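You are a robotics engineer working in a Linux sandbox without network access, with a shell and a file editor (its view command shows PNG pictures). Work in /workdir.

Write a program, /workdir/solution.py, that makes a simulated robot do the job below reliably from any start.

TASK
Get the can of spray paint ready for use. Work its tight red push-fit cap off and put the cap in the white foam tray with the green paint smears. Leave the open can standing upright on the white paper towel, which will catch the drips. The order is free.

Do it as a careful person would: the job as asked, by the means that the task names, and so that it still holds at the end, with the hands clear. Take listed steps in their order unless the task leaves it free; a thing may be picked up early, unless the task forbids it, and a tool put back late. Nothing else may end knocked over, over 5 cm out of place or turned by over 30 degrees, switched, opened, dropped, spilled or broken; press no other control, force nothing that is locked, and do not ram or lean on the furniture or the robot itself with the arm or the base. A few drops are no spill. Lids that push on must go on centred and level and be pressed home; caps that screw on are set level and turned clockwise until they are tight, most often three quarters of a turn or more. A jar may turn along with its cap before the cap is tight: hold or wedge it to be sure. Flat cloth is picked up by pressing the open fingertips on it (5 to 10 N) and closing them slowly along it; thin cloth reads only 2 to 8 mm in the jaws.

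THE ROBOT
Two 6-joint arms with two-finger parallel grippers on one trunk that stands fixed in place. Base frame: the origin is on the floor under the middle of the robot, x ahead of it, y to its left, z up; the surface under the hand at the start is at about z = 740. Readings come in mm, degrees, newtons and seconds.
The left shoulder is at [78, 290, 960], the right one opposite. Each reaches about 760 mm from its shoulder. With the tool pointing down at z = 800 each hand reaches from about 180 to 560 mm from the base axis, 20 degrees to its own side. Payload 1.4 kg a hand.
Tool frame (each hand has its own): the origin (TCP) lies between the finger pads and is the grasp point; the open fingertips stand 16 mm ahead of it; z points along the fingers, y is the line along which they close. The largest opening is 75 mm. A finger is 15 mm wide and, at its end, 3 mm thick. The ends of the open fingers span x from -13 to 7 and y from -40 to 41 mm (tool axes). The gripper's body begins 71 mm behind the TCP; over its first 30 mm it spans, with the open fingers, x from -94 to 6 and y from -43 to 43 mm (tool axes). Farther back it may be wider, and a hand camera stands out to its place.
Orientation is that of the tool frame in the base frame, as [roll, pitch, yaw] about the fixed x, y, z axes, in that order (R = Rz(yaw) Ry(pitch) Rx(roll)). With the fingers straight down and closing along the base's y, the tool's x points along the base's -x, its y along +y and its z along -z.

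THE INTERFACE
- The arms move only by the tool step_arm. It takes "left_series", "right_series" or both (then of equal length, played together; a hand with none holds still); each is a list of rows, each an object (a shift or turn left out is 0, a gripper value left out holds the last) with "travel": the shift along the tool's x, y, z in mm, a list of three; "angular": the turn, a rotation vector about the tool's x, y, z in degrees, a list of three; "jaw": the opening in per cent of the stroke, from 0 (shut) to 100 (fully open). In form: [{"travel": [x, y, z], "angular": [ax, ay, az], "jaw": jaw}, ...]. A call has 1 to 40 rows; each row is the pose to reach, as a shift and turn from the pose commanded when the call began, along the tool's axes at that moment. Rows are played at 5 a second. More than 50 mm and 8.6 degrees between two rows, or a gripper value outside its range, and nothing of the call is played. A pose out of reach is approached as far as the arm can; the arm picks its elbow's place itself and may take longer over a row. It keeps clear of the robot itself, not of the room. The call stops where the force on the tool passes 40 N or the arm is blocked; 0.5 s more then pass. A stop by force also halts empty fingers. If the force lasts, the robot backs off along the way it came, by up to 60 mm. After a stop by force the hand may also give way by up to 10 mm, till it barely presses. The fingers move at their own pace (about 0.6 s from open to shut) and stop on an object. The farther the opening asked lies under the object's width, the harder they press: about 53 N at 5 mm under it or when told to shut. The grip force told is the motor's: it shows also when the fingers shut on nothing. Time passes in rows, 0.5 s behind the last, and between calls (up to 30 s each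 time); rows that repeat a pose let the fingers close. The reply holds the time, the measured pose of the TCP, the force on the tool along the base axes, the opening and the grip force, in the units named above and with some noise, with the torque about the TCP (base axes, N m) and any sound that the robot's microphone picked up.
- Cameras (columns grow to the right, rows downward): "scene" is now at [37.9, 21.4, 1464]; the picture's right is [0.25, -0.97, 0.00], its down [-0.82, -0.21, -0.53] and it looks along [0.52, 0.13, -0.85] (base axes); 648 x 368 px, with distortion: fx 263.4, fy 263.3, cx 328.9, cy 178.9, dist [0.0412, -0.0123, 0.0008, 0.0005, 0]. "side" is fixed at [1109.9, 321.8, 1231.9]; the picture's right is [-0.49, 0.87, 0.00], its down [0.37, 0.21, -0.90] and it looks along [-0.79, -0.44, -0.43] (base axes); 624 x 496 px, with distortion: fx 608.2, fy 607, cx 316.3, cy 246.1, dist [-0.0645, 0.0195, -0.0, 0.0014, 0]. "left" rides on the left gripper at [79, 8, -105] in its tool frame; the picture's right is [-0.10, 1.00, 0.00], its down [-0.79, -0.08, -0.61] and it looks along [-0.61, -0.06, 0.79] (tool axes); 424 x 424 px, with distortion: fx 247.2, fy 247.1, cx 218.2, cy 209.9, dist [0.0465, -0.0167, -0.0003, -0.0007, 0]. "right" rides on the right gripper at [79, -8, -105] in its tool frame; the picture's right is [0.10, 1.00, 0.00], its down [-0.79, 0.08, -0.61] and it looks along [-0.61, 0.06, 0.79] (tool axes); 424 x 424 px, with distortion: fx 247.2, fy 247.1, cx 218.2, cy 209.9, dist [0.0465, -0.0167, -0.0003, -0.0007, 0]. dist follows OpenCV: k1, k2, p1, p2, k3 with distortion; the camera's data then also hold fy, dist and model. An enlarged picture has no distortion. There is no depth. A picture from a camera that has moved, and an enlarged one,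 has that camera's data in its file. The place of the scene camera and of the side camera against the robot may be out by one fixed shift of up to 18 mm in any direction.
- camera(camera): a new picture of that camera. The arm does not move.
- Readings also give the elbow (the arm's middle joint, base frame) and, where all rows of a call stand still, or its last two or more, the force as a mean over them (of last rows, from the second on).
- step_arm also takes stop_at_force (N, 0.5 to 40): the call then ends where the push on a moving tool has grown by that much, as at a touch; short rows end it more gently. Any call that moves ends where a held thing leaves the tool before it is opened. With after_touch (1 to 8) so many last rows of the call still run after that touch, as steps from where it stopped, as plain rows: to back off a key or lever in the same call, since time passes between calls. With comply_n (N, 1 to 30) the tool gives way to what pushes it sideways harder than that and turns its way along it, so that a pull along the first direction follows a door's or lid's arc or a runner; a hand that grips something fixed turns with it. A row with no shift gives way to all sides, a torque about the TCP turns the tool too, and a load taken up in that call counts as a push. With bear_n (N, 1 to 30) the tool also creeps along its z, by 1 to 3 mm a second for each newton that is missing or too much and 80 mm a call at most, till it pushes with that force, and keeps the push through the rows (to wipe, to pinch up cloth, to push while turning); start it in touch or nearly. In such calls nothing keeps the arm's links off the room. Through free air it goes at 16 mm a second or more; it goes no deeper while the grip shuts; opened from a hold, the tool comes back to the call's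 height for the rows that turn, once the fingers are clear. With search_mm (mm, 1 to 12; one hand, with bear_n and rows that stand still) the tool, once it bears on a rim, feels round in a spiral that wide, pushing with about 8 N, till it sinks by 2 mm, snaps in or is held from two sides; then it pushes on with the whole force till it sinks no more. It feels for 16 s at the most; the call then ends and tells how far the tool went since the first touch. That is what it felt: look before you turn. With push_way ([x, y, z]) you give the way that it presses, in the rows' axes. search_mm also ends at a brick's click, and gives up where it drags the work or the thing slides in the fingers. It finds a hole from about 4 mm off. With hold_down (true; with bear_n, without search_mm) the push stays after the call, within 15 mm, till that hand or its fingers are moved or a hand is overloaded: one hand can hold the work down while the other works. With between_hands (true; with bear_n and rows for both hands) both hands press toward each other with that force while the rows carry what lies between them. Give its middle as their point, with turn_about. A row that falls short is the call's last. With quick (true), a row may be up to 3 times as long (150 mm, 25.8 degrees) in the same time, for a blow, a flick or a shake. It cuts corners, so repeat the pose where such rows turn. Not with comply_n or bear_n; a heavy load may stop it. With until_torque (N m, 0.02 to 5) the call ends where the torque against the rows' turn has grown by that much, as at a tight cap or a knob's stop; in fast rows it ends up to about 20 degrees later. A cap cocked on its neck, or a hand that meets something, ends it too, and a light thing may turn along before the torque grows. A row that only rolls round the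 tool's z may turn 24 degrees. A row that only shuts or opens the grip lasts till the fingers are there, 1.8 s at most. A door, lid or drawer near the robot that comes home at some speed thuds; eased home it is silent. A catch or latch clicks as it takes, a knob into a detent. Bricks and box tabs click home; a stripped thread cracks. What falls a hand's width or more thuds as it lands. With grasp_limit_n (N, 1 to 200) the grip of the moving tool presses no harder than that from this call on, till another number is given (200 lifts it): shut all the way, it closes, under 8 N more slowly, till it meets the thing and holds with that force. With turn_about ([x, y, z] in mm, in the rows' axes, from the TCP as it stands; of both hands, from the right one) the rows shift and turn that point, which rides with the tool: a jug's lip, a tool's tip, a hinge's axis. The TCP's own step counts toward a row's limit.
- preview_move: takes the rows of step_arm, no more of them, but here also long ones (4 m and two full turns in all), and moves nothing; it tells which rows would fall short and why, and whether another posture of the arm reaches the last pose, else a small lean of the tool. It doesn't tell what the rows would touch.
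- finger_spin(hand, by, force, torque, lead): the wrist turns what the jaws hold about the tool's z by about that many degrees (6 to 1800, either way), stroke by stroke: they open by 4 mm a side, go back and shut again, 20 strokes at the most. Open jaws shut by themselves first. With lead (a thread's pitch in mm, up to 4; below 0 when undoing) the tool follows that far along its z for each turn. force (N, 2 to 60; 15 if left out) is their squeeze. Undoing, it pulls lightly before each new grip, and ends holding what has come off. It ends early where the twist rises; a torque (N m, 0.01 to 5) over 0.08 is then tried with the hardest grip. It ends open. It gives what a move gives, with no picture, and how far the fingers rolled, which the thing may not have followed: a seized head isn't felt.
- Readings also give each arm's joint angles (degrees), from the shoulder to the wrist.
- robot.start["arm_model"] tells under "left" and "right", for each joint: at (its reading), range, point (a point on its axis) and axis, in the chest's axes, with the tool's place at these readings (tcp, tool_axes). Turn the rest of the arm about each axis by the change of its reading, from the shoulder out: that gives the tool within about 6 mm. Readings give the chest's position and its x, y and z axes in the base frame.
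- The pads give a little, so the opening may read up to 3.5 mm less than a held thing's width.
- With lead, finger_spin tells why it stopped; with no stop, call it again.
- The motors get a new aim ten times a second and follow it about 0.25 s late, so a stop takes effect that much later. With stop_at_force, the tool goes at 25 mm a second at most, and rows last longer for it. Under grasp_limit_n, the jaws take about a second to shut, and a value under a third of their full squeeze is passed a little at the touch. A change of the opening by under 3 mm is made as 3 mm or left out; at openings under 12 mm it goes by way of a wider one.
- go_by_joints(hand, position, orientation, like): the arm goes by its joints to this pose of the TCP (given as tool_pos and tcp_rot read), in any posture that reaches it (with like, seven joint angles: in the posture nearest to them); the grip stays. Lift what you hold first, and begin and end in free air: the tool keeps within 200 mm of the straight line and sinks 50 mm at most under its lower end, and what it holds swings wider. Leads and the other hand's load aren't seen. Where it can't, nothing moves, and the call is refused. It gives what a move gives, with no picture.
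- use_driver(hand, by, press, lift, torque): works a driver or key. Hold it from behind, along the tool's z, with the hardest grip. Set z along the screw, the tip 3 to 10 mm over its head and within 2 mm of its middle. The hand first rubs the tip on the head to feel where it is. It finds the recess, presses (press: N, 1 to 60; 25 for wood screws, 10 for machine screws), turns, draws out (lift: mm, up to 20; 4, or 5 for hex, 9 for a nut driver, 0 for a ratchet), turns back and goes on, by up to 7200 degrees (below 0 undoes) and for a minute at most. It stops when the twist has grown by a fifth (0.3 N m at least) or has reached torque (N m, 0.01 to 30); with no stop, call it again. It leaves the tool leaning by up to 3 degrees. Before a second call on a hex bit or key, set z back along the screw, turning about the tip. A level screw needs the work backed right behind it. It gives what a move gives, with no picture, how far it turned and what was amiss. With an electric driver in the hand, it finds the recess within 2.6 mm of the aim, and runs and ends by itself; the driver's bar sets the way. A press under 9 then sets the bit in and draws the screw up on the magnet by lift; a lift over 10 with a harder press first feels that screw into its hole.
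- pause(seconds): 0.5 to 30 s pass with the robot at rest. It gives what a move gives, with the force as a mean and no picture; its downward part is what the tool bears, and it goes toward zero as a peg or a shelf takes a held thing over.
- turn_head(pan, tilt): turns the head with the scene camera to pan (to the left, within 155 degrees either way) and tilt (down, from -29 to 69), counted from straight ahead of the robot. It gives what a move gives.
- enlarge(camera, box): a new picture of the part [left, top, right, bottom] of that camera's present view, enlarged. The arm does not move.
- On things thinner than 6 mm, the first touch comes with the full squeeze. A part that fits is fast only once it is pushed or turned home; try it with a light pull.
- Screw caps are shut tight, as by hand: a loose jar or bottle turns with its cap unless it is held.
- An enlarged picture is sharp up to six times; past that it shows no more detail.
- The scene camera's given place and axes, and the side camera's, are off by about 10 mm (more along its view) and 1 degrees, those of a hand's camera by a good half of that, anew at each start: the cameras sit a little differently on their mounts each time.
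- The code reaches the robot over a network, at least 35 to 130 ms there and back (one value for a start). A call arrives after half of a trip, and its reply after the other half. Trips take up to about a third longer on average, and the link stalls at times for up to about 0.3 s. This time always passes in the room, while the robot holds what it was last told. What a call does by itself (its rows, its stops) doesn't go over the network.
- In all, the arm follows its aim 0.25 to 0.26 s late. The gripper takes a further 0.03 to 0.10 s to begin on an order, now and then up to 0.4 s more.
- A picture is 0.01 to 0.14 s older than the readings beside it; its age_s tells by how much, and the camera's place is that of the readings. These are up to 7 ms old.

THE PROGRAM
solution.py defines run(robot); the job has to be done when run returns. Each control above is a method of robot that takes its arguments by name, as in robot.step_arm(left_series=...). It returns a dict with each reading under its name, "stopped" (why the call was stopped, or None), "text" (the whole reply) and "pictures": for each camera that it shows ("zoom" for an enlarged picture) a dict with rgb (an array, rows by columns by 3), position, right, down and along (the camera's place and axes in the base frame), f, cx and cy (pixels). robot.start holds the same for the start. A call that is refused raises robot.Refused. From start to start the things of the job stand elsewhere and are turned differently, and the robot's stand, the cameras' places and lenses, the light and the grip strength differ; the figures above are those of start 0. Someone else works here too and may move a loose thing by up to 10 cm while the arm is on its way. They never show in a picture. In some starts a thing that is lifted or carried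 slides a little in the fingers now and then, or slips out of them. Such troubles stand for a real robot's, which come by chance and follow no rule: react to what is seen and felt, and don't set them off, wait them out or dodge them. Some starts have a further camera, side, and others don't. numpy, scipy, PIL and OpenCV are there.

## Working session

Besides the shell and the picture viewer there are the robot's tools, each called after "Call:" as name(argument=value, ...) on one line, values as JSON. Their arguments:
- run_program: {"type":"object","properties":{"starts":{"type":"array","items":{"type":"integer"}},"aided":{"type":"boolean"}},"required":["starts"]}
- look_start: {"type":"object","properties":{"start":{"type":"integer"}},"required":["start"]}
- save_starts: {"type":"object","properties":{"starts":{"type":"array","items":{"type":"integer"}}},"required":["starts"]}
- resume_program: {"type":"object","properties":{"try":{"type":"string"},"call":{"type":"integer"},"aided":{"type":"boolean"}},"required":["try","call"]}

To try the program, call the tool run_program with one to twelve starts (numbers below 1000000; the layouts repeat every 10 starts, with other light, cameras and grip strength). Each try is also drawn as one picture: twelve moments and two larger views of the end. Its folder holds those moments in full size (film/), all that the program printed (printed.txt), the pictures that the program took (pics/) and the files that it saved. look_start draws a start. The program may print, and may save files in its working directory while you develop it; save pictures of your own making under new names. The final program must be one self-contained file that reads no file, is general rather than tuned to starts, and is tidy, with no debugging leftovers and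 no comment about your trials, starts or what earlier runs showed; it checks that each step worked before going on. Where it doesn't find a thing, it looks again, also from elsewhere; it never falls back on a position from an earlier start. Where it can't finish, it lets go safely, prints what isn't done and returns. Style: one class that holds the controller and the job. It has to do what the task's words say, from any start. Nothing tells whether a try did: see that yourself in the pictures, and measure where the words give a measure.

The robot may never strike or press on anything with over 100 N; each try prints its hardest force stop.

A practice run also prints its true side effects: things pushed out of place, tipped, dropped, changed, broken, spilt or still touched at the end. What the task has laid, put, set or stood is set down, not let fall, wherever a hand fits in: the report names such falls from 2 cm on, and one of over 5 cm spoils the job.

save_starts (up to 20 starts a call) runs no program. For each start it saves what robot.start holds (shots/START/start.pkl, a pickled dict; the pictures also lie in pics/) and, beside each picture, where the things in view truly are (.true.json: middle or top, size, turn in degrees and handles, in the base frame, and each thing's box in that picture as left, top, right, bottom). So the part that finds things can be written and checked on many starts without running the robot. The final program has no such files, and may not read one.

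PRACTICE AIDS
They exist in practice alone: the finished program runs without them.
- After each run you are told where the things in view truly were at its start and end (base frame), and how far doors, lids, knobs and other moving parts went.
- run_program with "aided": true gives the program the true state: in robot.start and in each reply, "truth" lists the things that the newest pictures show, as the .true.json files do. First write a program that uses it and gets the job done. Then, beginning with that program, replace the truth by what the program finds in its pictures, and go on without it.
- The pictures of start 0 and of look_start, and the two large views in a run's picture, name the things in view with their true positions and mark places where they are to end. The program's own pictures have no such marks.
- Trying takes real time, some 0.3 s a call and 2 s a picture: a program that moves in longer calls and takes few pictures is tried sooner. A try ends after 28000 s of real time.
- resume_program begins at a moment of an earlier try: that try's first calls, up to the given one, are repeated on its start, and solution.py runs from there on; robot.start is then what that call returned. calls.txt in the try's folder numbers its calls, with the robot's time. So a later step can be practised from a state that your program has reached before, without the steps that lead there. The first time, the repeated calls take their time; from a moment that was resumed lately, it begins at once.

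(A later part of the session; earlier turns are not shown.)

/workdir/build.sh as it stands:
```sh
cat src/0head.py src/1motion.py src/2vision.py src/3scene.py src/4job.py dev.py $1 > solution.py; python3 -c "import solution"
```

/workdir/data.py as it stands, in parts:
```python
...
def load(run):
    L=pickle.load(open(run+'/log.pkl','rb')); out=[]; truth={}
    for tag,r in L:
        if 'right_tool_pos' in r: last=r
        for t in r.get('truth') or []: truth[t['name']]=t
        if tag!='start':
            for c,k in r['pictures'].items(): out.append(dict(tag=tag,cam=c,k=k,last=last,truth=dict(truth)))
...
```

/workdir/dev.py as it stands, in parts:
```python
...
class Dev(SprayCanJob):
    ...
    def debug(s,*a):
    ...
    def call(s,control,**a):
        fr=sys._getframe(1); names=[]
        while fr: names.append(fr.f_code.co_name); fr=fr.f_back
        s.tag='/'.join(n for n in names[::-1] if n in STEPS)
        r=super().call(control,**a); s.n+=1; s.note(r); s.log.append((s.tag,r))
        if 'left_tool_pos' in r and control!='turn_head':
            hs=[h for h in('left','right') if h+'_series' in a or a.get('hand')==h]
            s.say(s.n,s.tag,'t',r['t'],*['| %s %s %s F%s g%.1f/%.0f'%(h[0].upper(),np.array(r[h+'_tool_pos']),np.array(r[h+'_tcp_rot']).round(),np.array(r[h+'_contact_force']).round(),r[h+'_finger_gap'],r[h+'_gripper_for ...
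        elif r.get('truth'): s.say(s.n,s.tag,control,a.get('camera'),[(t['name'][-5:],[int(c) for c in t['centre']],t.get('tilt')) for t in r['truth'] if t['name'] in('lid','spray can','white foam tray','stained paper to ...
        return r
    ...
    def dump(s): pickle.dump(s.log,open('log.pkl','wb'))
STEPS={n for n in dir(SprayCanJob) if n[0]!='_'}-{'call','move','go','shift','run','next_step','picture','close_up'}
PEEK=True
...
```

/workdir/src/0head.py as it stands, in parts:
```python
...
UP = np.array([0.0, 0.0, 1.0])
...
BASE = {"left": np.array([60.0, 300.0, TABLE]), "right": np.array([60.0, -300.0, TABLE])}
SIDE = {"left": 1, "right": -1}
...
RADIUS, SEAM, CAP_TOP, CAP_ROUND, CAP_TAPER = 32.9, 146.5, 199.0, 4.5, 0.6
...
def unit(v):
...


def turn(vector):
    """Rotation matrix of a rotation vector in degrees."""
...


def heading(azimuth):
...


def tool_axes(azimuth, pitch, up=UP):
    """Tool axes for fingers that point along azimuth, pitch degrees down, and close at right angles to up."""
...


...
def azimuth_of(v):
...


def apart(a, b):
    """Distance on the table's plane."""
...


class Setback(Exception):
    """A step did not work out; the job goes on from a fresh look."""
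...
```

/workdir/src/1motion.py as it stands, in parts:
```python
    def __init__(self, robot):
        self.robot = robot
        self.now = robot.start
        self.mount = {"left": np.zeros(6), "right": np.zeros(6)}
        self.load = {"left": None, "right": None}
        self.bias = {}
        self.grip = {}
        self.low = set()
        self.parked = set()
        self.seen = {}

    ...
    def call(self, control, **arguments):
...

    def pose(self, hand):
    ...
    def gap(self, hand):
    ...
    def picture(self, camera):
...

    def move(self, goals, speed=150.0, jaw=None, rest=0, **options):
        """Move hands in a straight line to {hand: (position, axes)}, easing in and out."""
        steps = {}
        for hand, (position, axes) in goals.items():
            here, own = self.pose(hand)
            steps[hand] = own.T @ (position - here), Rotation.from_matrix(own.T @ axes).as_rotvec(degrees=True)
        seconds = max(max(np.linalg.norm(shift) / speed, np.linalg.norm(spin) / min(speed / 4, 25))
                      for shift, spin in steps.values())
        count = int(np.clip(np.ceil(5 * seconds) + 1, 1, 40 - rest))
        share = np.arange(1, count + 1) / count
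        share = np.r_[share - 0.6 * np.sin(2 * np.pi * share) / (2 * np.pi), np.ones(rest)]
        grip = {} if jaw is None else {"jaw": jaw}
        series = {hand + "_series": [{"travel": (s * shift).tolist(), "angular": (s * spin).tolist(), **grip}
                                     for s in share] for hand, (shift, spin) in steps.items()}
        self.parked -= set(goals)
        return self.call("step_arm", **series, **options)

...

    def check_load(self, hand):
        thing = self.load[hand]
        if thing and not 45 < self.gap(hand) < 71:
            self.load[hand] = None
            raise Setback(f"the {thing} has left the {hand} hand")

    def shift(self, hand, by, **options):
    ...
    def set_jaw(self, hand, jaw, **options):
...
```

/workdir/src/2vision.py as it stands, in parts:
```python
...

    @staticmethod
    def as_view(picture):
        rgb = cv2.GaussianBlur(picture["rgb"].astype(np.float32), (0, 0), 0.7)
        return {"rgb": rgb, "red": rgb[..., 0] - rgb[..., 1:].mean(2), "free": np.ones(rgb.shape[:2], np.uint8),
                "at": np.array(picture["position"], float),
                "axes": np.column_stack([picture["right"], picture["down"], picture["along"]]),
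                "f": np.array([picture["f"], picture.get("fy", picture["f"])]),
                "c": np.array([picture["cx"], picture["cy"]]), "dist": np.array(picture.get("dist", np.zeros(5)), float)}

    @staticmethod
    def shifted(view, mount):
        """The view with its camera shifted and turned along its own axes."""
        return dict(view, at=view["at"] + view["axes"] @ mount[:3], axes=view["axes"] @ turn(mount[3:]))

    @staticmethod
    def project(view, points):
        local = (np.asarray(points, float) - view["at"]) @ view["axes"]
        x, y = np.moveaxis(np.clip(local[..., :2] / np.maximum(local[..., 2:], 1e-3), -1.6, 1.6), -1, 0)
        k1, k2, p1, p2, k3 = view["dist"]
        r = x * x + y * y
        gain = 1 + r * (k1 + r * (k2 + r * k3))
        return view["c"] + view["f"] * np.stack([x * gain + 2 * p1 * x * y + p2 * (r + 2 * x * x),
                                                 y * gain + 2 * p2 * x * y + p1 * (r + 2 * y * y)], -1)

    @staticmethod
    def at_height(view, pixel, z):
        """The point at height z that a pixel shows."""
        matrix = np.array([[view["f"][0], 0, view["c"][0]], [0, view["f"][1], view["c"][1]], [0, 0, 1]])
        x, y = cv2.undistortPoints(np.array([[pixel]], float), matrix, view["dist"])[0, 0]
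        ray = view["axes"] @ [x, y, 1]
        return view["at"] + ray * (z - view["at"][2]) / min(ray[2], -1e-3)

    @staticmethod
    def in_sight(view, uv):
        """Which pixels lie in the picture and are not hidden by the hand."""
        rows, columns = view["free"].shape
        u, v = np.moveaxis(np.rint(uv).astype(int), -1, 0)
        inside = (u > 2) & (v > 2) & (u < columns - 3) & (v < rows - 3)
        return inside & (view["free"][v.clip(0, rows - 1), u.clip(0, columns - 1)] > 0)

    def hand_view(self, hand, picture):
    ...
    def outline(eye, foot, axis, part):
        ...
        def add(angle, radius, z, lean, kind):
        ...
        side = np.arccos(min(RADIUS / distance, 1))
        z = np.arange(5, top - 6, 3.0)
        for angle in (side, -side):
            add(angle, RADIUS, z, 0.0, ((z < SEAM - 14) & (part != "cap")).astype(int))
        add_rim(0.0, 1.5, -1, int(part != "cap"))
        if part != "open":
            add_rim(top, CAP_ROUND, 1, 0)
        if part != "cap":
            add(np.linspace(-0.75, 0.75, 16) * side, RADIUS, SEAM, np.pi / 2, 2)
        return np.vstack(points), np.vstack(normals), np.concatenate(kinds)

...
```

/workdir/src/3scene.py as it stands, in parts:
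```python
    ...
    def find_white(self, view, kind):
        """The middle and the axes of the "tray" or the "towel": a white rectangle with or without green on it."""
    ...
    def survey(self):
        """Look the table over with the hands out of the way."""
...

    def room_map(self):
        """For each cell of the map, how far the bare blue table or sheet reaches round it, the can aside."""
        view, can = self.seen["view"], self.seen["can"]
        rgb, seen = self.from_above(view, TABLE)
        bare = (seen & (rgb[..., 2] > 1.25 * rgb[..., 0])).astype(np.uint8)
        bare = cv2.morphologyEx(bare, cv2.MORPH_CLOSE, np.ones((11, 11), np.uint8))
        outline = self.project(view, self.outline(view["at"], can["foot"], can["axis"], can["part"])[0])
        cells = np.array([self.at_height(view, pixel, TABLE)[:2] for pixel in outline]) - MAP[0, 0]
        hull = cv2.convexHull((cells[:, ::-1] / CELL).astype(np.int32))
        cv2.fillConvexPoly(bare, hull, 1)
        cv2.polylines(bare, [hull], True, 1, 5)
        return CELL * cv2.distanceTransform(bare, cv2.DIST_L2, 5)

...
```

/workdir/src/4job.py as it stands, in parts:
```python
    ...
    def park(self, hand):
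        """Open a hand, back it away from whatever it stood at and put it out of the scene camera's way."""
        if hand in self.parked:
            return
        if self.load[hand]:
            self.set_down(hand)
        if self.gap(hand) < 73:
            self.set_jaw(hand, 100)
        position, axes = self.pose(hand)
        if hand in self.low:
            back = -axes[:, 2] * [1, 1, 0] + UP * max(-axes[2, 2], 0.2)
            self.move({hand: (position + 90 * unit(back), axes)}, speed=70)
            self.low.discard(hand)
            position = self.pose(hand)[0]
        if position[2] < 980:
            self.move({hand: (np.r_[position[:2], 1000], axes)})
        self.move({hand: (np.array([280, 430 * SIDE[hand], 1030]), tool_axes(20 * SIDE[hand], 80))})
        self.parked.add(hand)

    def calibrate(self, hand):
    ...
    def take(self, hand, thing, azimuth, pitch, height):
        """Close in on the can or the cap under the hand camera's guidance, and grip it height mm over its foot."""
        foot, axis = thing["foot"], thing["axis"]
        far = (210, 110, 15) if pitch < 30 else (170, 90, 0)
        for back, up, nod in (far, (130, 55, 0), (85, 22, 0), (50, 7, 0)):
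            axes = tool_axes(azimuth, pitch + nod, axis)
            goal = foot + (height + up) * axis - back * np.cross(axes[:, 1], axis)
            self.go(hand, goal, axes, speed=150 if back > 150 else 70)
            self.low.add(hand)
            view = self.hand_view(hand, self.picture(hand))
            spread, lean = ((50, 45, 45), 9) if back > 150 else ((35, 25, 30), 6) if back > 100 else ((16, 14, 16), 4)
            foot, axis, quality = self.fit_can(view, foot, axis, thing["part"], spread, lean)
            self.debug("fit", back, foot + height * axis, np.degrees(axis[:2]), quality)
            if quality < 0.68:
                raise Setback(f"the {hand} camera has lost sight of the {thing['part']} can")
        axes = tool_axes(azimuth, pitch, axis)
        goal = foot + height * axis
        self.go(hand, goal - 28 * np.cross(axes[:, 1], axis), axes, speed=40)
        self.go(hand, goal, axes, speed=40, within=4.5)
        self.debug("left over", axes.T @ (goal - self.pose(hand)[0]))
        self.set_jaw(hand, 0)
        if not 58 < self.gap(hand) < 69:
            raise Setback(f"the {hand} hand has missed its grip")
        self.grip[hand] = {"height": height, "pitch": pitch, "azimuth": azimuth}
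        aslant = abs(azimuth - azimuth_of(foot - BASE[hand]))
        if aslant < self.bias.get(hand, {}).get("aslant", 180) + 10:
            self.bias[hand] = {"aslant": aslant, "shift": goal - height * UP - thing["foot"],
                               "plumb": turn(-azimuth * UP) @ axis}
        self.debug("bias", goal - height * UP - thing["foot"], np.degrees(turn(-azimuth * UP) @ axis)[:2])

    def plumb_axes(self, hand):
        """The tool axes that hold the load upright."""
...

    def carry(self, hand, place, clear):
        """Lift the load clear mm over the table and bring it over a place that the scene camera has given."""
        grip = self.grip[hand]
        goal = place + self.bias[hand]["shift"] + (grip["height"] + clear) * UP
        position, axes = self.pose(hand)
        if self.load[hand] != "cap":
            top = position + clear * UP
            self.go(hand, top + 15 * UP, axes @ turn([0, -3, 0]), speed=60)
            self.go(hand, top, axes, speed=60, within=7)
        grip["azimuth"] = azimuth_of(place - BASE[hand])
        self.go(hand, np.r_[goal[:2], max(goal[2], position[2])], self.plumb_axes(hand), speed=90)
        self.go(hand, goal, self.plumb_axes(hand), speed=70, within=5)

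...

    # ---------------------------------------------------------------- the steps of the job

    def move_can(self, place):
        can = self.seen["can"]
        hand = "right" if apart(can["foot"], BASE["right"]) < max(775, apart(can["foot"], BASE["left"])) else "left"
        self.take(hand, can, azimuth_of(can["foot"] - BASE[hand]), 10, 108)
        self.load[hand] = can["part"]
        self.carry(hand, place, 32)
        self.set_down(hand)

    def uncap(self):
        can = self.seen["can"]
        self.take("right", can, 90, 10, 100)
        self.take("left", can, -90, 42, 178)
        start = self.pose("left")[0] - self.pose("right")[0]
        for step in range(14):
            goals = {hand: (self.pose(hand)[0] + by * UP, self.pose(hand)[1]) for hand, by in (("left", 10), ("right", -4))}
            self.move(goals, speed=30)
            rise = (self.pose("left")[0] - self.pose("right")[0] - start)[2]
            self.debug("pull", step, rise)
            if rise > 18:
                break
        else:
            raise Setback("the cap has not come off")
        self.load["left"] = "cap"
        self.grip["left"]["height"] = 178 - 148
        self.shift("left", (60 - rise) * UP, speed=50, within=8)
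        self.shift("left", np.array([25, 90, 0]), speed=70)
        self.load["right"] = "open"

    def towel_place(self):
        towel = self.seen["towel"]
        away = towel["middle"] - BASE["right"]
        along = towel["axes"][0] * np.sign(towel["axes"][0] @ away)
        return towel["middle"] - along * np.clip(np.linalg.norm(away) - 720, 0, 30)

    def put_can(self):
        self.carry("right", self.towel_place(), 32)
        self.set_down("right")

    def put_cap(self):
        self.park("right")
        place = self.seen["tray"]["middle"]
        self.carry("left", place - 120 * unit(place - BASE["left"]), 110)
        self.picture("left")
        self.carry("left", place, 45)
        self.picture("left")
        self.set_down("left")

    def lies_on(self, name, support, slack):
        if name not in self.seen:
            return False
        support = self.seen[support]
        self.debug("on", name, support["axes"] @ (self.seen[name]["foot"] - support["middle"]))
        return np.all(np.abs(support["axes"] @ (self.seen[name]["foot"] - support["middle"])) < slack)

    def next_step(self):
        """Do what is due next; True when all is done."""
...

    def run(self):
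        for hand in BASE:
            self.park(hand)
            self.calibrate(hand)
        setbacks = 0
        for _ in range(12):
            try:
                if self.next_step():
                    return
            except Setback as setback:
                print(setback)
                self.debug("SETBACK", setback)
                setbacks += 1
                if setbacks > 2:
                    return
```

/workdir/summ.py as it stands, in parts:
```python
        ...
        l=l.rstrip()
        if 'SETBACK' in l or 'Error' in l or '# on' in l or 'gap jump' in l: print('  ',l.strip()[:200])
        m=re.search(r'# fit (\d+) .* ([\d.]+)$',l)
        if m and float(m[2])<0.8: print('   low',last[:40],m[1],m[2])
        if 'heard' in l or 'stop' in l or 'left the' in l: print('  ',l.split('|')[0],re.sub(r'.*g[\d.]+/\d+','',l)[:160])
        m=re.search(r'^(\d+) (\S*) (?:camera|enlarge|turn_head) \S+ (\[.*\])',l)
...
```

View /workdir/v/a.png

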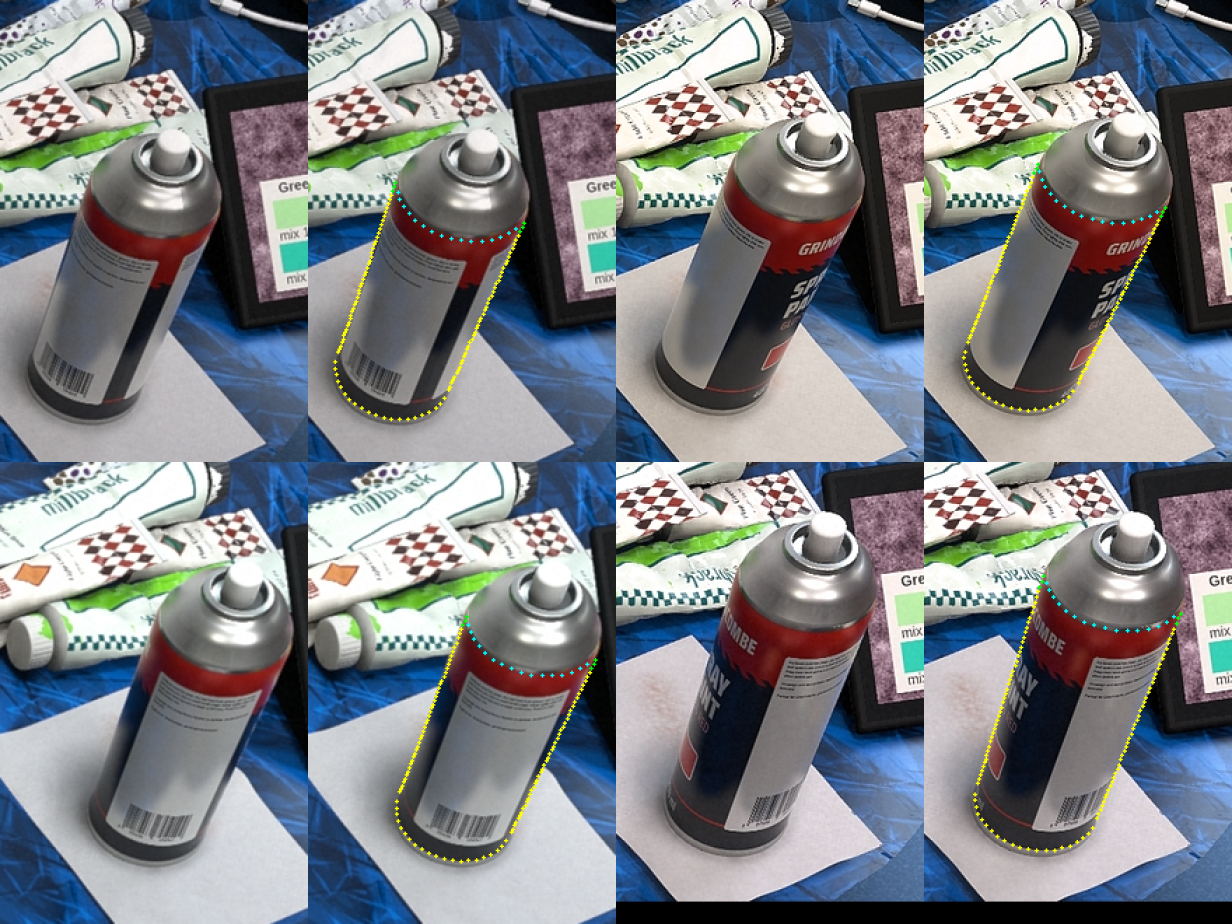

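```bash
cd /workdir && for s in 12 14 16 17; do echo == $s; grep -E "^[0-9]+ uncap t|pull|uncap/take/set_jaw/set_jaw" runs/013_start$s/dev.txt | grep -v "# pull" | cut -c1-190; done
```

```text
== 12
18 uncap/take/set_jaw/set_jaw t 30.2 | R [510.4  13.9 849.8] [-161.   81.  -71.] F[-3. -2.  2.] g65.1/57 
30 uncap/take/set_jaw/set_jaw t 49.7 | L [514.7   4.6 917.3] [179.  49.  89.] F[-2.  1. -0.] g64.5/57 
32 uncap t 51.0 | L [515.9   4.1 924.6] [178.  49.  89.] F[-7.  2. -2.] g64.5/56 | R [510.9  13.8 849.6] [-160.   82.  -70.] F[-2. -0.  4.] g65.1/57  heard:pop
33 uncap t 52.3 | L [515.7   4.2 934.6] [178.  49.  89.] F[-9.  4. -3.] g64.5/57 | R [511.   13.5 849.5] [-160.   82.  -70.] F[-1. -2.  2.] g65.1/57 
34 uncap t 53.5 | L [515.9   4.3 945. ] [178.  49.  88.] F[-7.  3. -2.] g64.5/57 | R [510.7  14.2 848.7] [-159.   82.  -69.] F[-6. -3.  6.] g65.1/58 
35 uncap t 55.2 | L [516.    3.4 978.9] [178.  49.  88.] F[-6.  2. -1.] g64.5/57 
36 uncap t 57.4 | L [539.7  92.4 977.4] [178.  48.  89.] F[-9.  1. -3.] g64.5/58 
== 14
53 uncap/take/set_jaw/set_jaw t 80.9 | R [514.4  45.3 830.8] [ 155.   79. -115.] F[-4. -2.  2.] g65.0/57 
66 uncap/take/set_jaw/set_jaw t 100.8 | L [508.9  34.9 921.4] [178.  52.  89.] F[0. 0. 0.] g64.8/57 
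68 uncap t 102.2 | L [510.3  35.  926.5] [178.  52.  89.] F[-3.  1. -2.] g64.8/57 | R [515.9  46.6 831. ] [ 154.   79. -115.] F[-6. -3.  3.] g65.0/58  heard:pop
69 uncap t 103.4 | L [509.8  35.1 933.1] [179.  52.  89.] F[-5.  2. -3.] g64.8/57 | R [516.3  46.7 830.9] [ 154.   79. -116.] F[-6. -3.  4.] g65.0/57 
70 uncap t 104.6 | L [509.1  35.  941.3] [179.  52.  90.] F[-1.  0. -2.] g64.8/56 | R [516.7  47.4 830.9] [ 154.   79. -116.] F[-5. -3.  6.] g65.0/57 
71 uncap t 106.4 | L [510.5  34.3 986.9] [178.  52.  89.] F[-2.  0. -2.] g64.8/57 
72 uncap t 108.6 | L [533.3 125.4 991.7] [177.  52.  88.] F[-9.  0. -3.] g64.8/58 
== 16
52 uncap/take/set_jaw/set_jaw t 79.9 | R [495.8  68.7 841.5] [ 158.   82. -112.] F[-3. -2.  2.] g64.7/54 
64 uncap/take/set_jaw/set_jaw t 98.2 | L [497.5  61.6 923.5] [-178.   50.   91.] F[-6.  2. -0.] g65.0/54 
66 uncap t 99.7 | L [497.1  63.  924.4] [-178.   49.   92.] F[-9.  2. -3.] g65.0/54 | R [495.9  69.9 841.6] [ 156.   82. -114.] F[-5. -2.  1.] g64.7/54 
67 uncap t 100.9 | L [497.8  64.3 925.6] [-178.   48.   92.] F[-12.   2.  -7.] g65.0/54 | R [496.8  71.6 842.7] [ 154.   82. -116.] F[-8. -3.  5.] g64.7/54 
68 uncap t 102.2 | L [500.   65.5 928.4] [-178.   47.   92.] F[-8.  0. -9.] g65.0/54 | R [499.3  71.6 844.7] [ 153.   82. -117.] F[-2.  0.  4.] g64.7/54 
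69 uncap t 103.4 | L [500.9  66.6 932.5] [-178.   46.   91.] F[ -7.   1. -11.] g65.0/54 | R [499.7  73.8 847.9] [ 153.   83. -116.] F[-2. -0.  8.] g64.7/54 
70 uncap t 104.6 | L [500.9  67.9 935.9] [-178.   46.   91.] F[ -9.   1. -12.] g65.0/54 | R [500.7  74.1 850.8] [ 153.   83. -116.] F[-2. -1.  7.] g64.7/54 
71 uncap t 105.9 | L [500.9  62.9 963.2] [-177.   48.   92.] F[ 6. -2. -2.] g65.0/54 | R [500.9  74.4 840.2] [ 162.   84. -107.] F[-0.  1.  5.] g64.8/54  heard:pop
72 uncap t 107.1 | L [498.7  62.8 997.6] [-179.   49.   91.] F[-10.   1.  -4.] g65.0/54 
73 uncap t 108.3 | L [499.7  62.6 989.7] [-178.   48.   92.] F[-0. -1.  1.] g65.0/54 
74 uncap t 110.6 | L [523.7 151.2 988.3] [-178.   48.   92.] F[-10.   0.  -3.] g65.0/53 
== 17
53 uncap/take/set_jaw/set_jaw t 79.4 | R [509.7  88.8 837.3] [ 162.   80. -108.] F[-3. -4.  3.] g64.8/50 
66 uncap/take/set_jaw/set_jaw t 98.2 | L [505.7  76.2 918.5] [177.  48.  88.] F[0. 0. 3.] g64.8/49 
68 uncap t 99.5 | L [506.2  76.1 922.6] [177.  48.  88.] F[-4.  1. -2.] g64.8/50 | R [510.   89.5 837. ] [ 163.   81. -107.] F[-3. -2.  3.] g64.8/50  heard:pop
69 uncap t 100.8 | L [506.8  75.9 934.1] [177.  48.  88.] F[ 0.  1. -1.] g64.8/50 | R [510.2  89.9 836.8] [ 164.   81. -106.] F[-3. -2.  3.] g64.8/50 
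70 uncap t 102.0 | L [506.2  76.3 941.3] [178.  48.  89.] F[-3.  0. -2.] g64.8/50 | R [510.3  90.5 836.8] [ 164.   81. -106.] F[-7. -7.  7.] g64.8/50 
71 uncap t 103.5 | L [507.1  75.5 984.5] [177.  48.  88.] F[-6.  1. -2.] g64.8/50 
72 uncap t 105.7 | L [530.5 164.9 983.5] [177.  47.  88.] F[-14.  -1.  -5.] g64.8/50 
```

```bash
cd /workdir && python3 - <<'E'
s=open('src/1motion.py').read()
a=s.index("    def move(self"); b=s.index("    def check_load")
s=s[:a]+'''    def move(self, paths, speed=150.0):
        """Move hands along straight legs through {hand: [(position, axes), ...]}, easing in and out of each."""
        stations = {}
        for hand, path in paths.items():
            here, own = self.pose(hand)
            # Rows count along the commanded axes, which a load keeps apart from the measured ones.
            aim = self.aim.get(hand, own) if self.gap(hand) < 71 else own
            steps = [[position - here, Rotation.from_matrix(axes @ own.T).as_rotvec(degrees=True)]
                     for position, axes in path]
            stations[hand] = np.vstack([np.zeros((1, 2, 3)), steps @ aim])
            self.aim[hand] = path[-1][1] @ own.T @ aim
        lengths = np.linalg.norm(np.diff(list(stations.values()), axis=1), axis=-1).max(0)
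        counts = np.ceil(5 * (lengths / [speed, min(speed / 4, 25)]).max(1)) + 1
        counts = np.maximum(counts * min(1, 38 / counts.sum()), 1).astype(int)
        series = {hand + "_series": [] for hand in paths}
        for hand, points in stations.items():
            for start, end, count in zip(points, points[1:], counts):
                for share in np.arange(1, count + 1) / count:
                    travel, angular = start + (end - start) * (share - 0.6 * np.sin(2 * np.pi * share) / (2 * np.pi))
                    series[hand + "_series"].append({"travel": travel.tolist(), "angular": angular.tolist()})
        self.parked -= set(paths)
        stopped = self.call("step_arm", **series)["stopped"]
        if stopped:
            self.aim = {hand: aim for hand, aim in self.aim.items() if hand not in paths}
        return stopped

    def follow(self, hand, path, speed=150.0):
        """Move one hand through free air."""
        stopped = self.move({hand: path}, speed)
        self.check_load(hand)
        if stopped:
            raise Setback(f"the {hand} hand was stopped: {stopped}")

    def go(self, hand, position, axes, speed=150.0, within=np.inf):
        """Move one hand to a pose, and correct until it is within that many mm of it."""
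        for _ in range(3):
            self.follow(hand, [(position, axes)], speed)
            if np.linalg.norm(self.pose(hand)[0] - position) < within:
                break

'''+s[b:]
s=s.replace("        self.bias = {}\n","        self.aim = {}\n        self.bias = {}\n")
open('src/1motion.py','w').write(s)

s=open('src/2vision.py').read()
s=s.replace('''            add(np.linspace(-0.75, 0.75, 16) * side, RADIUS, SEAM, np.pi / 2, 2)''','''            add(np.linspace(-0.75, 0.75, 16) * side, RADIUS, SEAM, np.pi / 2, 2 if part == "capped" else 0)''')
open('src/2vision.py','w').write(s)

s=open('src/4job.py').read()
s=s.replace('''            back = -axes[:, 2] * [1, 1, 0] + UP * max(-axes[2, 2], 0.2)
            self.move({hand: (position + 90 * unit(back), axes)}, speed=70)''','''            back = -axes[:, 2] * [1, 1, 0] + UP * max(-axes[2, 2], 0.55)
            self.move({hand: [(position + 100 * unit(back), axes)]}, speed=70)''')
s=s.replace("self.move({hand: (np.r_[position[:2], 1000], axes)})","self.move({hand: [(np.r_[position[:2], 1000], axes)]})")
s=s.replace("self.move({hand: (np.array([280, 430 * SIDE[hand], 1030]), tool_axes(20 * SIDE[hand], 80))})","self.move({hand: [(np.array([280, 430 * SIDE[hand], 1030]), tool_axes(20 * SIDE[hand], 80))]})")
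a=s.index("    def carry("); b=s.index("    # ---------------------------------------------------------------- the steps")
s=s[:a]+'''    @staticmethod
    def against_sag(hand, position, axes, sag):
        """The pose to command so that a hand that sags by so many mm under the can comes to this one."""
        out = unit((position - BASE[hand]) * [1, 1, 0])
        return position + sag * UP + 14 * out, turn(9 * np.cross(out, UP)) @ axes

    def carry(self, hand, place, clear):
        """Bring the load clear mm over a place that the scene camera has given."""
        grip = self.grip[hand]
        grip["azimuth"] = azimuth_of(place - BASE[hand])
        grip["goal"] = goal = place + self.bias[hand]["shift"] + (grip["height"] + clear) * UP
        position, axes = self.pose(hand)
        plumb = self.plumb_axes(hand)
        if self.load[hand] == "cap":
            path = [(np.r_[goal[:2], max(goal[2], position[2])], plumb), (goal, plumb)]
        elif grip.get("aloft"):
            path = [(position + 20 * UP, axes), (goal + 27 * UP, plumb), (goal, plumb)]
        else:
            # The arm lags least behind its command on the way down, so the call ends that way.
            sag = 0.11 * apart(position, BASE[hand])
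            path = [self.against_sag(hand, position, axes, sag), self.against_sag(hand, position, axes, sag + clear),
                    self.against_sag(hand, goal, plumb, 70), self.against_sag(hand, goal, plumb, 43)]
        grip["aloft"] = True
        self.follow(hand, path, speed=90)

    def set_down(self, hand):
        """Lower the load until the hand stops following and the table has taken its weight, and let go."""
        z = self.pose(hand)[0][2]
        x, y, _ = self.grip[hand]["goal"]
        weight = 10 if self.load[hand] == "cap" else 26
        lag, followed = 0.0, False
        for _ in range(30):
            self.go(hand, np.array([x, y, z - 10]), self.plumb_axes(hand), speed=50)
            sunk, z = z - self.pose(hand)[0][2], self.pose(hand)[0][2]
            lag = 0.0 if sunk > 5 else lag + 10 - sunk
            followed = followed or sunk > 5
            if lag > weight + (0 if followed else 10):
                break
        self.debug("down", lag, followed)
        self.set_jaw(hand, 100)
        self.load[hand] = None

'''+s[b:]
s=s.replace('''self.grip[hand] = {"height": height, "pitch": pitch, "azimuth": azimuth}''','''self.grip[hand] = {"height": height, "pitch": pitch, "azimuth": azimuth, "goal": goal}''')
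s=s.replace("self.carry(hand, place, 32)","self.carry(hand, place, 38)").replace('''self.carry("right", self.towel_place(), 32)''','''self.carry("right", self.seen["can"]["foot"], 38)
        self.picture("scene")
        self.carry("right", self.towel_place(), 38)''')
s=s.replace('''            goals = {hand: (self.pose(hand)[0] + by * UP, self.pose(hand)[1]) for hand, by in (("left", 10), ("right", -4))}
            self.move(goals, speed=30)''','''            self.move({hand: [(self.pose(hand)[0] + by * UP, self.pose(hand)[1])]
                       for hand, by in (("left", 10), ("right", -4))}, speed=30)''')
s=s.replace('''        self.park("right")
        place = self.seen["tray"]["middle"]''','''        self.park("right")
        self.picture("scene")
        place = self.seen["tray"]["middle"]''')
open('src/4job.py','w').write(s)
s=open('dev.py').read()
s=s.replace("{'call','move','go',","{'call','move','go','follow',")
open('dev.py','w').write(s)
E
cat > e8.py <<'E'

def run(robot):
    J=Dev(robot)
    try:
        import os
        base={h:J.pose(h) for h in BASE}
        z0=(J.pose('left')[0]-J.pose('right')[0])[2]
        for step in range(12):
            p,R=J.pose('left'); pr,Rr=J.pose('right')
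            w=MODE
            J.move({'left':[(p+5*UP,turn(w)@R),(p+10*UP,turn(-w)@R),(p+10*UP,R)],'right':[(pr-2*UP,Rr),(pr-4*UP,Rr),(pr-4*UP,Rr)]},speed=100)
            if (J.pose('left')[0]-J.pose('right')[0])[2]-z0>18: break
    finally: J.dump()
MODE=np.array([0,7.,0])
E
sh build.sh e8.py
```

```text
(no output)
```

Call:
resume_program(try="013_start16", call=65)

```text
start 16: the program ran to its end; ended at 104 s after 2 calls; force stops 0; side effects: spray can is still touched; spray can/cap is still touched; picture: runs/019_start16/film.png
truly, at the start (base frame, mm): spray can middle [434.0, 119.0, 830.0], turned -129.0 degrees; white foam tray middle [307.0, -102.0, 751.0], turned -100.0 degrees; stained paper towel middle [659.0, -88.0, 742.0], its own corners [[685.0, 14.0, 741.0], [554.0, -101.0, 741.0], [633.0, -191.0, 741.0], [764.0, -75.0, 741.0]], 100% lying open; black spare pickup middle [423.0, -330.0, 749.0], turned -159.0 degrees; mint spare pickup middle [440.0, -242.0, 749.0], turned -141.0 degrees; lid middle [434.0, 119.0, 913.0], turned -129.0 degrees; cream spare pickup middle [514.0, -239.0, 749.0], turned -118.0 degrees; coil tester middle [560.0, -376.0, 758.0], turned -135.0 degrees; temperature dial middle [450.0, -492.0, 777.0], turned to 135.0 degrees (shut 0.0, open 270.0); soldering iron lead middle [302.0, -465.0, 748.0]; soldering station power button middle [417.0, -534.0, 804.0], slid to -0.0 (shut 0.0, open 2.0); soldering station middle [484.0, -554.0, 789.0], turned -135.0 degrees; rinsing glass middle [693.0, -438.0, 786.0], turned -135.0 degrees; tablet middle [798.0, -220.0, 780.0], turned -154.0 degrees; potentiometer in its wooden jig middle [198.0, -651.0, 755.0], turned -149.0 degrees; folded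 tablet cover middle [797.0, -221.0, 764.0], turned -154.0 degrees
truly, at the end (base frame, mm): spray can middle [499.0, 66.0, 830.0], turned -137.0 degrees; white foam tray middle [307.0, -102.0, 751.0], turned -100.0 degrees; stained paper towel middle [659.0, -88.0, 742.0], its own corners [[685.0, 14.0, 741.0], [554.0, -101.0, 741.0], [633.0, -191.0, 741.0], [764.0, -75.0, 741.0]], 100% lying open; lid middle [497.0, 61.0, 934.0], turned -138.0 degrees; small fluted tube cap middle [760.0, 48.0, 763.0], turned 35.0 degrees; large ribbed tube cap middle [753.0, 0.0, 759.0], turned 35.0 degrees; turquoise paint tube middle [771.0, 28.0, 747.0], turned -131.0 degrees; light copper paint tube middle [797.0, -3.0, 771.0], turned 35.0 degrees; mars black paint tube middle [796.0, 54.0, 757.0], turned -140.0 degrees; small smooth tube cap middle [804.0, 89.0, 755.0], turned 44.0 degrees; cream spare pickup middle [514.0, -239.0, 749.0], turned -118.0 degrees; leaf green paint tube middle [808.0, -77.0, 751.0], turned 35.0 degrees; mint spare pickup middle [440.0, -242.0, 749.0], turned -141.0 degrees; sap green paint tube middle [840.0, 52.0, 748.0], turned 44.0 degrees; small fluted tube cap middle [832.0, -32.0, 754.0], turned 36.0 degrees; pine green paint tube middle [866.0, -78.0, 748.0], turned 36.0 degrees
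truly, parts that move: temperature dial turns from 0 (shut) to 270 (open) degrees: 135 at the start, 135 to 135 on the way, 135 at the end; soldering station power button slides from 0 (shut) to 2 (open) mm: -0 at the start, -0 to -0 on the way, -0 at the end
```

```bash
cd /workdir && cut -c1-190 runs/019_start16/dev.txt; sed -i 's/^MODE=.*/MODE=np.array([0,0,9.])/' e8.py; sh build.sh e8.py
```

```text
1  t 101.0 | L [498.   61.2 934.6] [-179.   49.   91.] F[-5.  1. -0.] g65.0/54 | R [497.4  70.5 841.5] [ 163.   82. -107.] F[-2. -1.  2.] g64.7/54  heard:pop
2  t 103.7 | L [497.1  60.8 943.5] [-179.   49.   91.] F[-5.  1.  0.] g65.0/54 | R [498.1  70.1 841.2] [ 161.   82. -109.] F[-4. -2.  5.] g64.7/54 
```

Call:
resume_program(try="013_start16", call=65)

```text
start 16: the program ran to its end; ended at 107 s after 3 calls; force stops 0; side effects: spray can is still touched; spray can/cap is still touched; picture: runs/020_start16/film.png
truly, at the start (base frame, mm): spray can middle [434.0, 119.0, 830.0], turned -129.0 degrees; white foam tray middle [307.0, -102.0, 751.0], turned -100.0 degrees; stained paper towel middle [659.0, -88.0, 742.0], its own corners [[685.0, 14.0, 741.0], [554.0, -101.0, 741.0], [633.0, -191.0, 741.0], [764.0, -75.0, 741.0]], 100% lying open; black spare pickup middle [423.0, -330.0, 749.0], turned -159.0 degrees; mint spare pickup middle [440.0, -242.0, 749.0], turned -141.0 degrees; lid middle [434.0, 119.0, 913.0], turned -129.0 degrees; cream spare pickup middle [514.0, -239.0, 749.0], turned -118.0 degrees; coil tester middle [560.0, -376.0, 758.0], turned -135.0 degrees; temperature dial middle [450.0, -492.0, 777.0], turned to 135.0 degrees (shut 0.0, open 270.0); soldering iron lead middle [302.0, -465.0, 748.0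]; soldering station power button middle [417.0, -534.0, 804.0], slid to -0.0 (shut 0.0, open 2.0); soldering station middle [484.0, -554.0, 789.0], turned -135.0 degrees; rinsing glass middle [693.0, -438.0, 786.0], turned -135.0 degrees; tablet middle [798.0, -220.0, 780.0], turned -154.0 degrees; potentiometer in its wooden jig middle [198.0, -651.0, 755.0], turned -149.0 degrees; folded tablet cover middle [797.0, -221.0, 764.0], turned -154.0 degrees
truly, at the end (base frame, mm): spray can middle [496.0, 66.0, 830.0], turned -137.0 degrees; white foam tray middle [307.0, -102.0, 751.0], turned -100.0 degrees; stained paper towel middle [659.0, -88.0, 742.0], its own corners [[685.0, 14.0, 741.0], [554.0, -101.0, 741.0], [633.0, -191.0, 741.0], [764.0, -75.0, 741.0]], 100% lying open; lid middle [500.0, 60.0, 935.0], turned -136.0 degrees; small fluted tube cap middle [760.0, 48.0, 763.0], turned 35.0 degrees; large ribbed tube cap middle [753.0, 0.0, 759.0], turned 35.0 degrees; turquoise paint tube middle [771.0, 28.0, 747.0], turned -131.0 degrees; light copper paint tube middle [797.0, -3.0, 771.0], turned 35.0 degrees; mars black paint tube middle [796.0, 54.0, 757.0], turned -140.0 degrees; small smooth tube cap middle [804.0, 89.0, 755.0], turned 44.0 degrees; cream spare pickup middle [514.0, -239.0, 749.0], turned -118.0 degrees; mint spare pickup middle [440.0, -242.0, 749.0], turned -141.0 degrees; leaf green paint tube middle [808.0, -77.0, 751.0], turned 35.0 degrees; sap green paint tube middle [840.0, 52.0, 748.0], turned 44.0 degrees; small fluted tube cap middle [832.0, -32.0, 754.0], turned 36.0 degrees; pine green paint tube middle [866.0, -78.0, 748.0], turned 36.0 degrees
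truly, parts that move: temperature dial turns from 0 (shut) to 270 (open) degrees: 135 at the start, 135 to 135 on the way, 135 at the end; soldering station power button slides from 0 (shut) to 2 (open) mm: -0 at the start, -0 to -0 on the way, -0 at the end
```

```bash
cd /workdir && cut -c1-190 runs/020_start16/dev.txt
```

```text
1  t 101.2 | L [497.2  63.5 924.4] [-178.   48.   91.] F[ 8. -1.  1.] g65.0/54 | R [497.   69.9 841.1] [ 159.   82. -111.] F[-3. -1.  2.] g64.7/54 
2  t 104.0 | L [497.8  59.5 936.3] [-178.   50.   92.] F[ 3. -0. -1.] g65.0/54 | R [494.7  70.2 841. ] [ 156.   82. -112.] F[-2. -2.  3.] g64.7/54  heard:pop
3  t 106.9 | L [500.2  59.5 946.4] [-178.   49.   92.] F[12. -2.  2.] g65.0/54 | R [495.1  70.2 840.6] [ 156.   82. -113.] F[-3. -3.  6.] g64.7/54 
```

```bash
cd /workdir && python3 - <<'E'
s=open('src/4job.py').read()
a=s.index("    def uncap(self)")
s=s[:a]+'''    def uncap(self):
        """Hold the can on the table with the right hand, and rock the cap up and off with the left."""
        can = self.seen["can"]
        self.take("right", can, 90, 10, 100)
        self.take("left", can, -90, 42, 178)
        start = self.pose("left")[0] - self.pose("right")[0]

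        def risen():
            return (self.pose("left")[0] - self.pose("right")[0] - start)[2]

        for angle in range(6, 14):
            (cap, cap_axes), (body, body_axes) = self.pose("left"), self.pose("right")
            rock = turn(angle * heading(90))
            self.move({"left": [(cap + 5 * UP, rock @ cap_axes), (cap + 10 * UP, rock.T @ cap_axes),
                                (cap + 10 * UP, cap_axes)], "right": [(body - 4 * UP, body_axes)] * 3}, speed=100)
            if risen() > 18 or "pop" in self.now.get("heard", ""):
                break
        else:
            raise Setback("the cap has not come off")
        self.shift("left", (55 - risen()) * UP, speed=50, within=8)
        if risen() < 42 or min(self.gap("left"), self.gap("right")) < 55:
            raise Setback("the cap is not clear of the can")
        self.load = {"left": "cap", "right": "open"}
        self.grip["left"]["height"] -= SEAM
        self.carry("left", can["foot"] + [60, 105, 0], 42)

    def towel_place(self):
        towel = self.seen["towel"]
        away = towel["middle"] - BASE["right"]
        along = towel["axes"][0] * np.sign(towel["axes"][0] @ away)
        return towel["middle"] - along * np.clip(np.linalg.norm(away) - 720, 0, 30)

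    def put_can(self):
        self.carry("right", self.seen["can"]["foot"], 38)
        self.look_again("towel")
        self.carry("right", self.towel_place(), 38)
        self.set_down("right")

    def put_cap(self):
        self.park("right")
        self.look_again("tray")
        self.carry("left", self.seen["tray"]["middle"], 45)
        self.set_down("left")

'''+s[s.index("    def lies_on"):]
a=s.index("    def run(self)")
s=s[:a]+'''    def run(self):
        for hand in BASE:
            self.park(hand)
            self.calibrate(hand)
        setbacks = 0
        for _ in range(12):
            try:
                if self.next_step():
                    return
            except Setback as setback:
                self.debug("SETBACK", setback)
                setbacks += 1
                if setbacks > 2:
                    break
        for hand in BASE:
            self.park(hand)
        print("not done")
'''
open('src/4job.py','w').write(s)

s=open('src/3scene.py').read()
s=s.replace('''    def room_map(self):''','''    def look_again(self, kind):
        """Find the tray or the towel afresh: it may have been moved since the survey."""
        for _ in range(3):
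            score, middle, axes = self.find_white(self.as_view(self.picture("scene")), kind)
            self.debug("again", kind, score, middle - self.seen[kind]["middle"])
            if score > 0.4:
                self.seen[kind] = {"middle": middle, "axes": axes}
                return
        raise Setback(f"can't find the {kind}")

    def room_map(self):''')
open('src/3scene.py','w').write(s)
s=open('summ.py').read()
s=s.replace("'# on' in l or","'# on' in l or '# again' in l or").replace("if 'heard' in l or 'stop' in l or","if ('heard' in l and 'heard:pop' not in l) or 'stopped' in l or")
open('summ.py','w').write(s)
s=open('dev.py').read()
s=s.replace("and 'mean' not in k]","and 'mean' not in k and 'stop' not in k]")
open('dev.py','w').write(s)
E
sh build.sh
```

```text
(no output)
```

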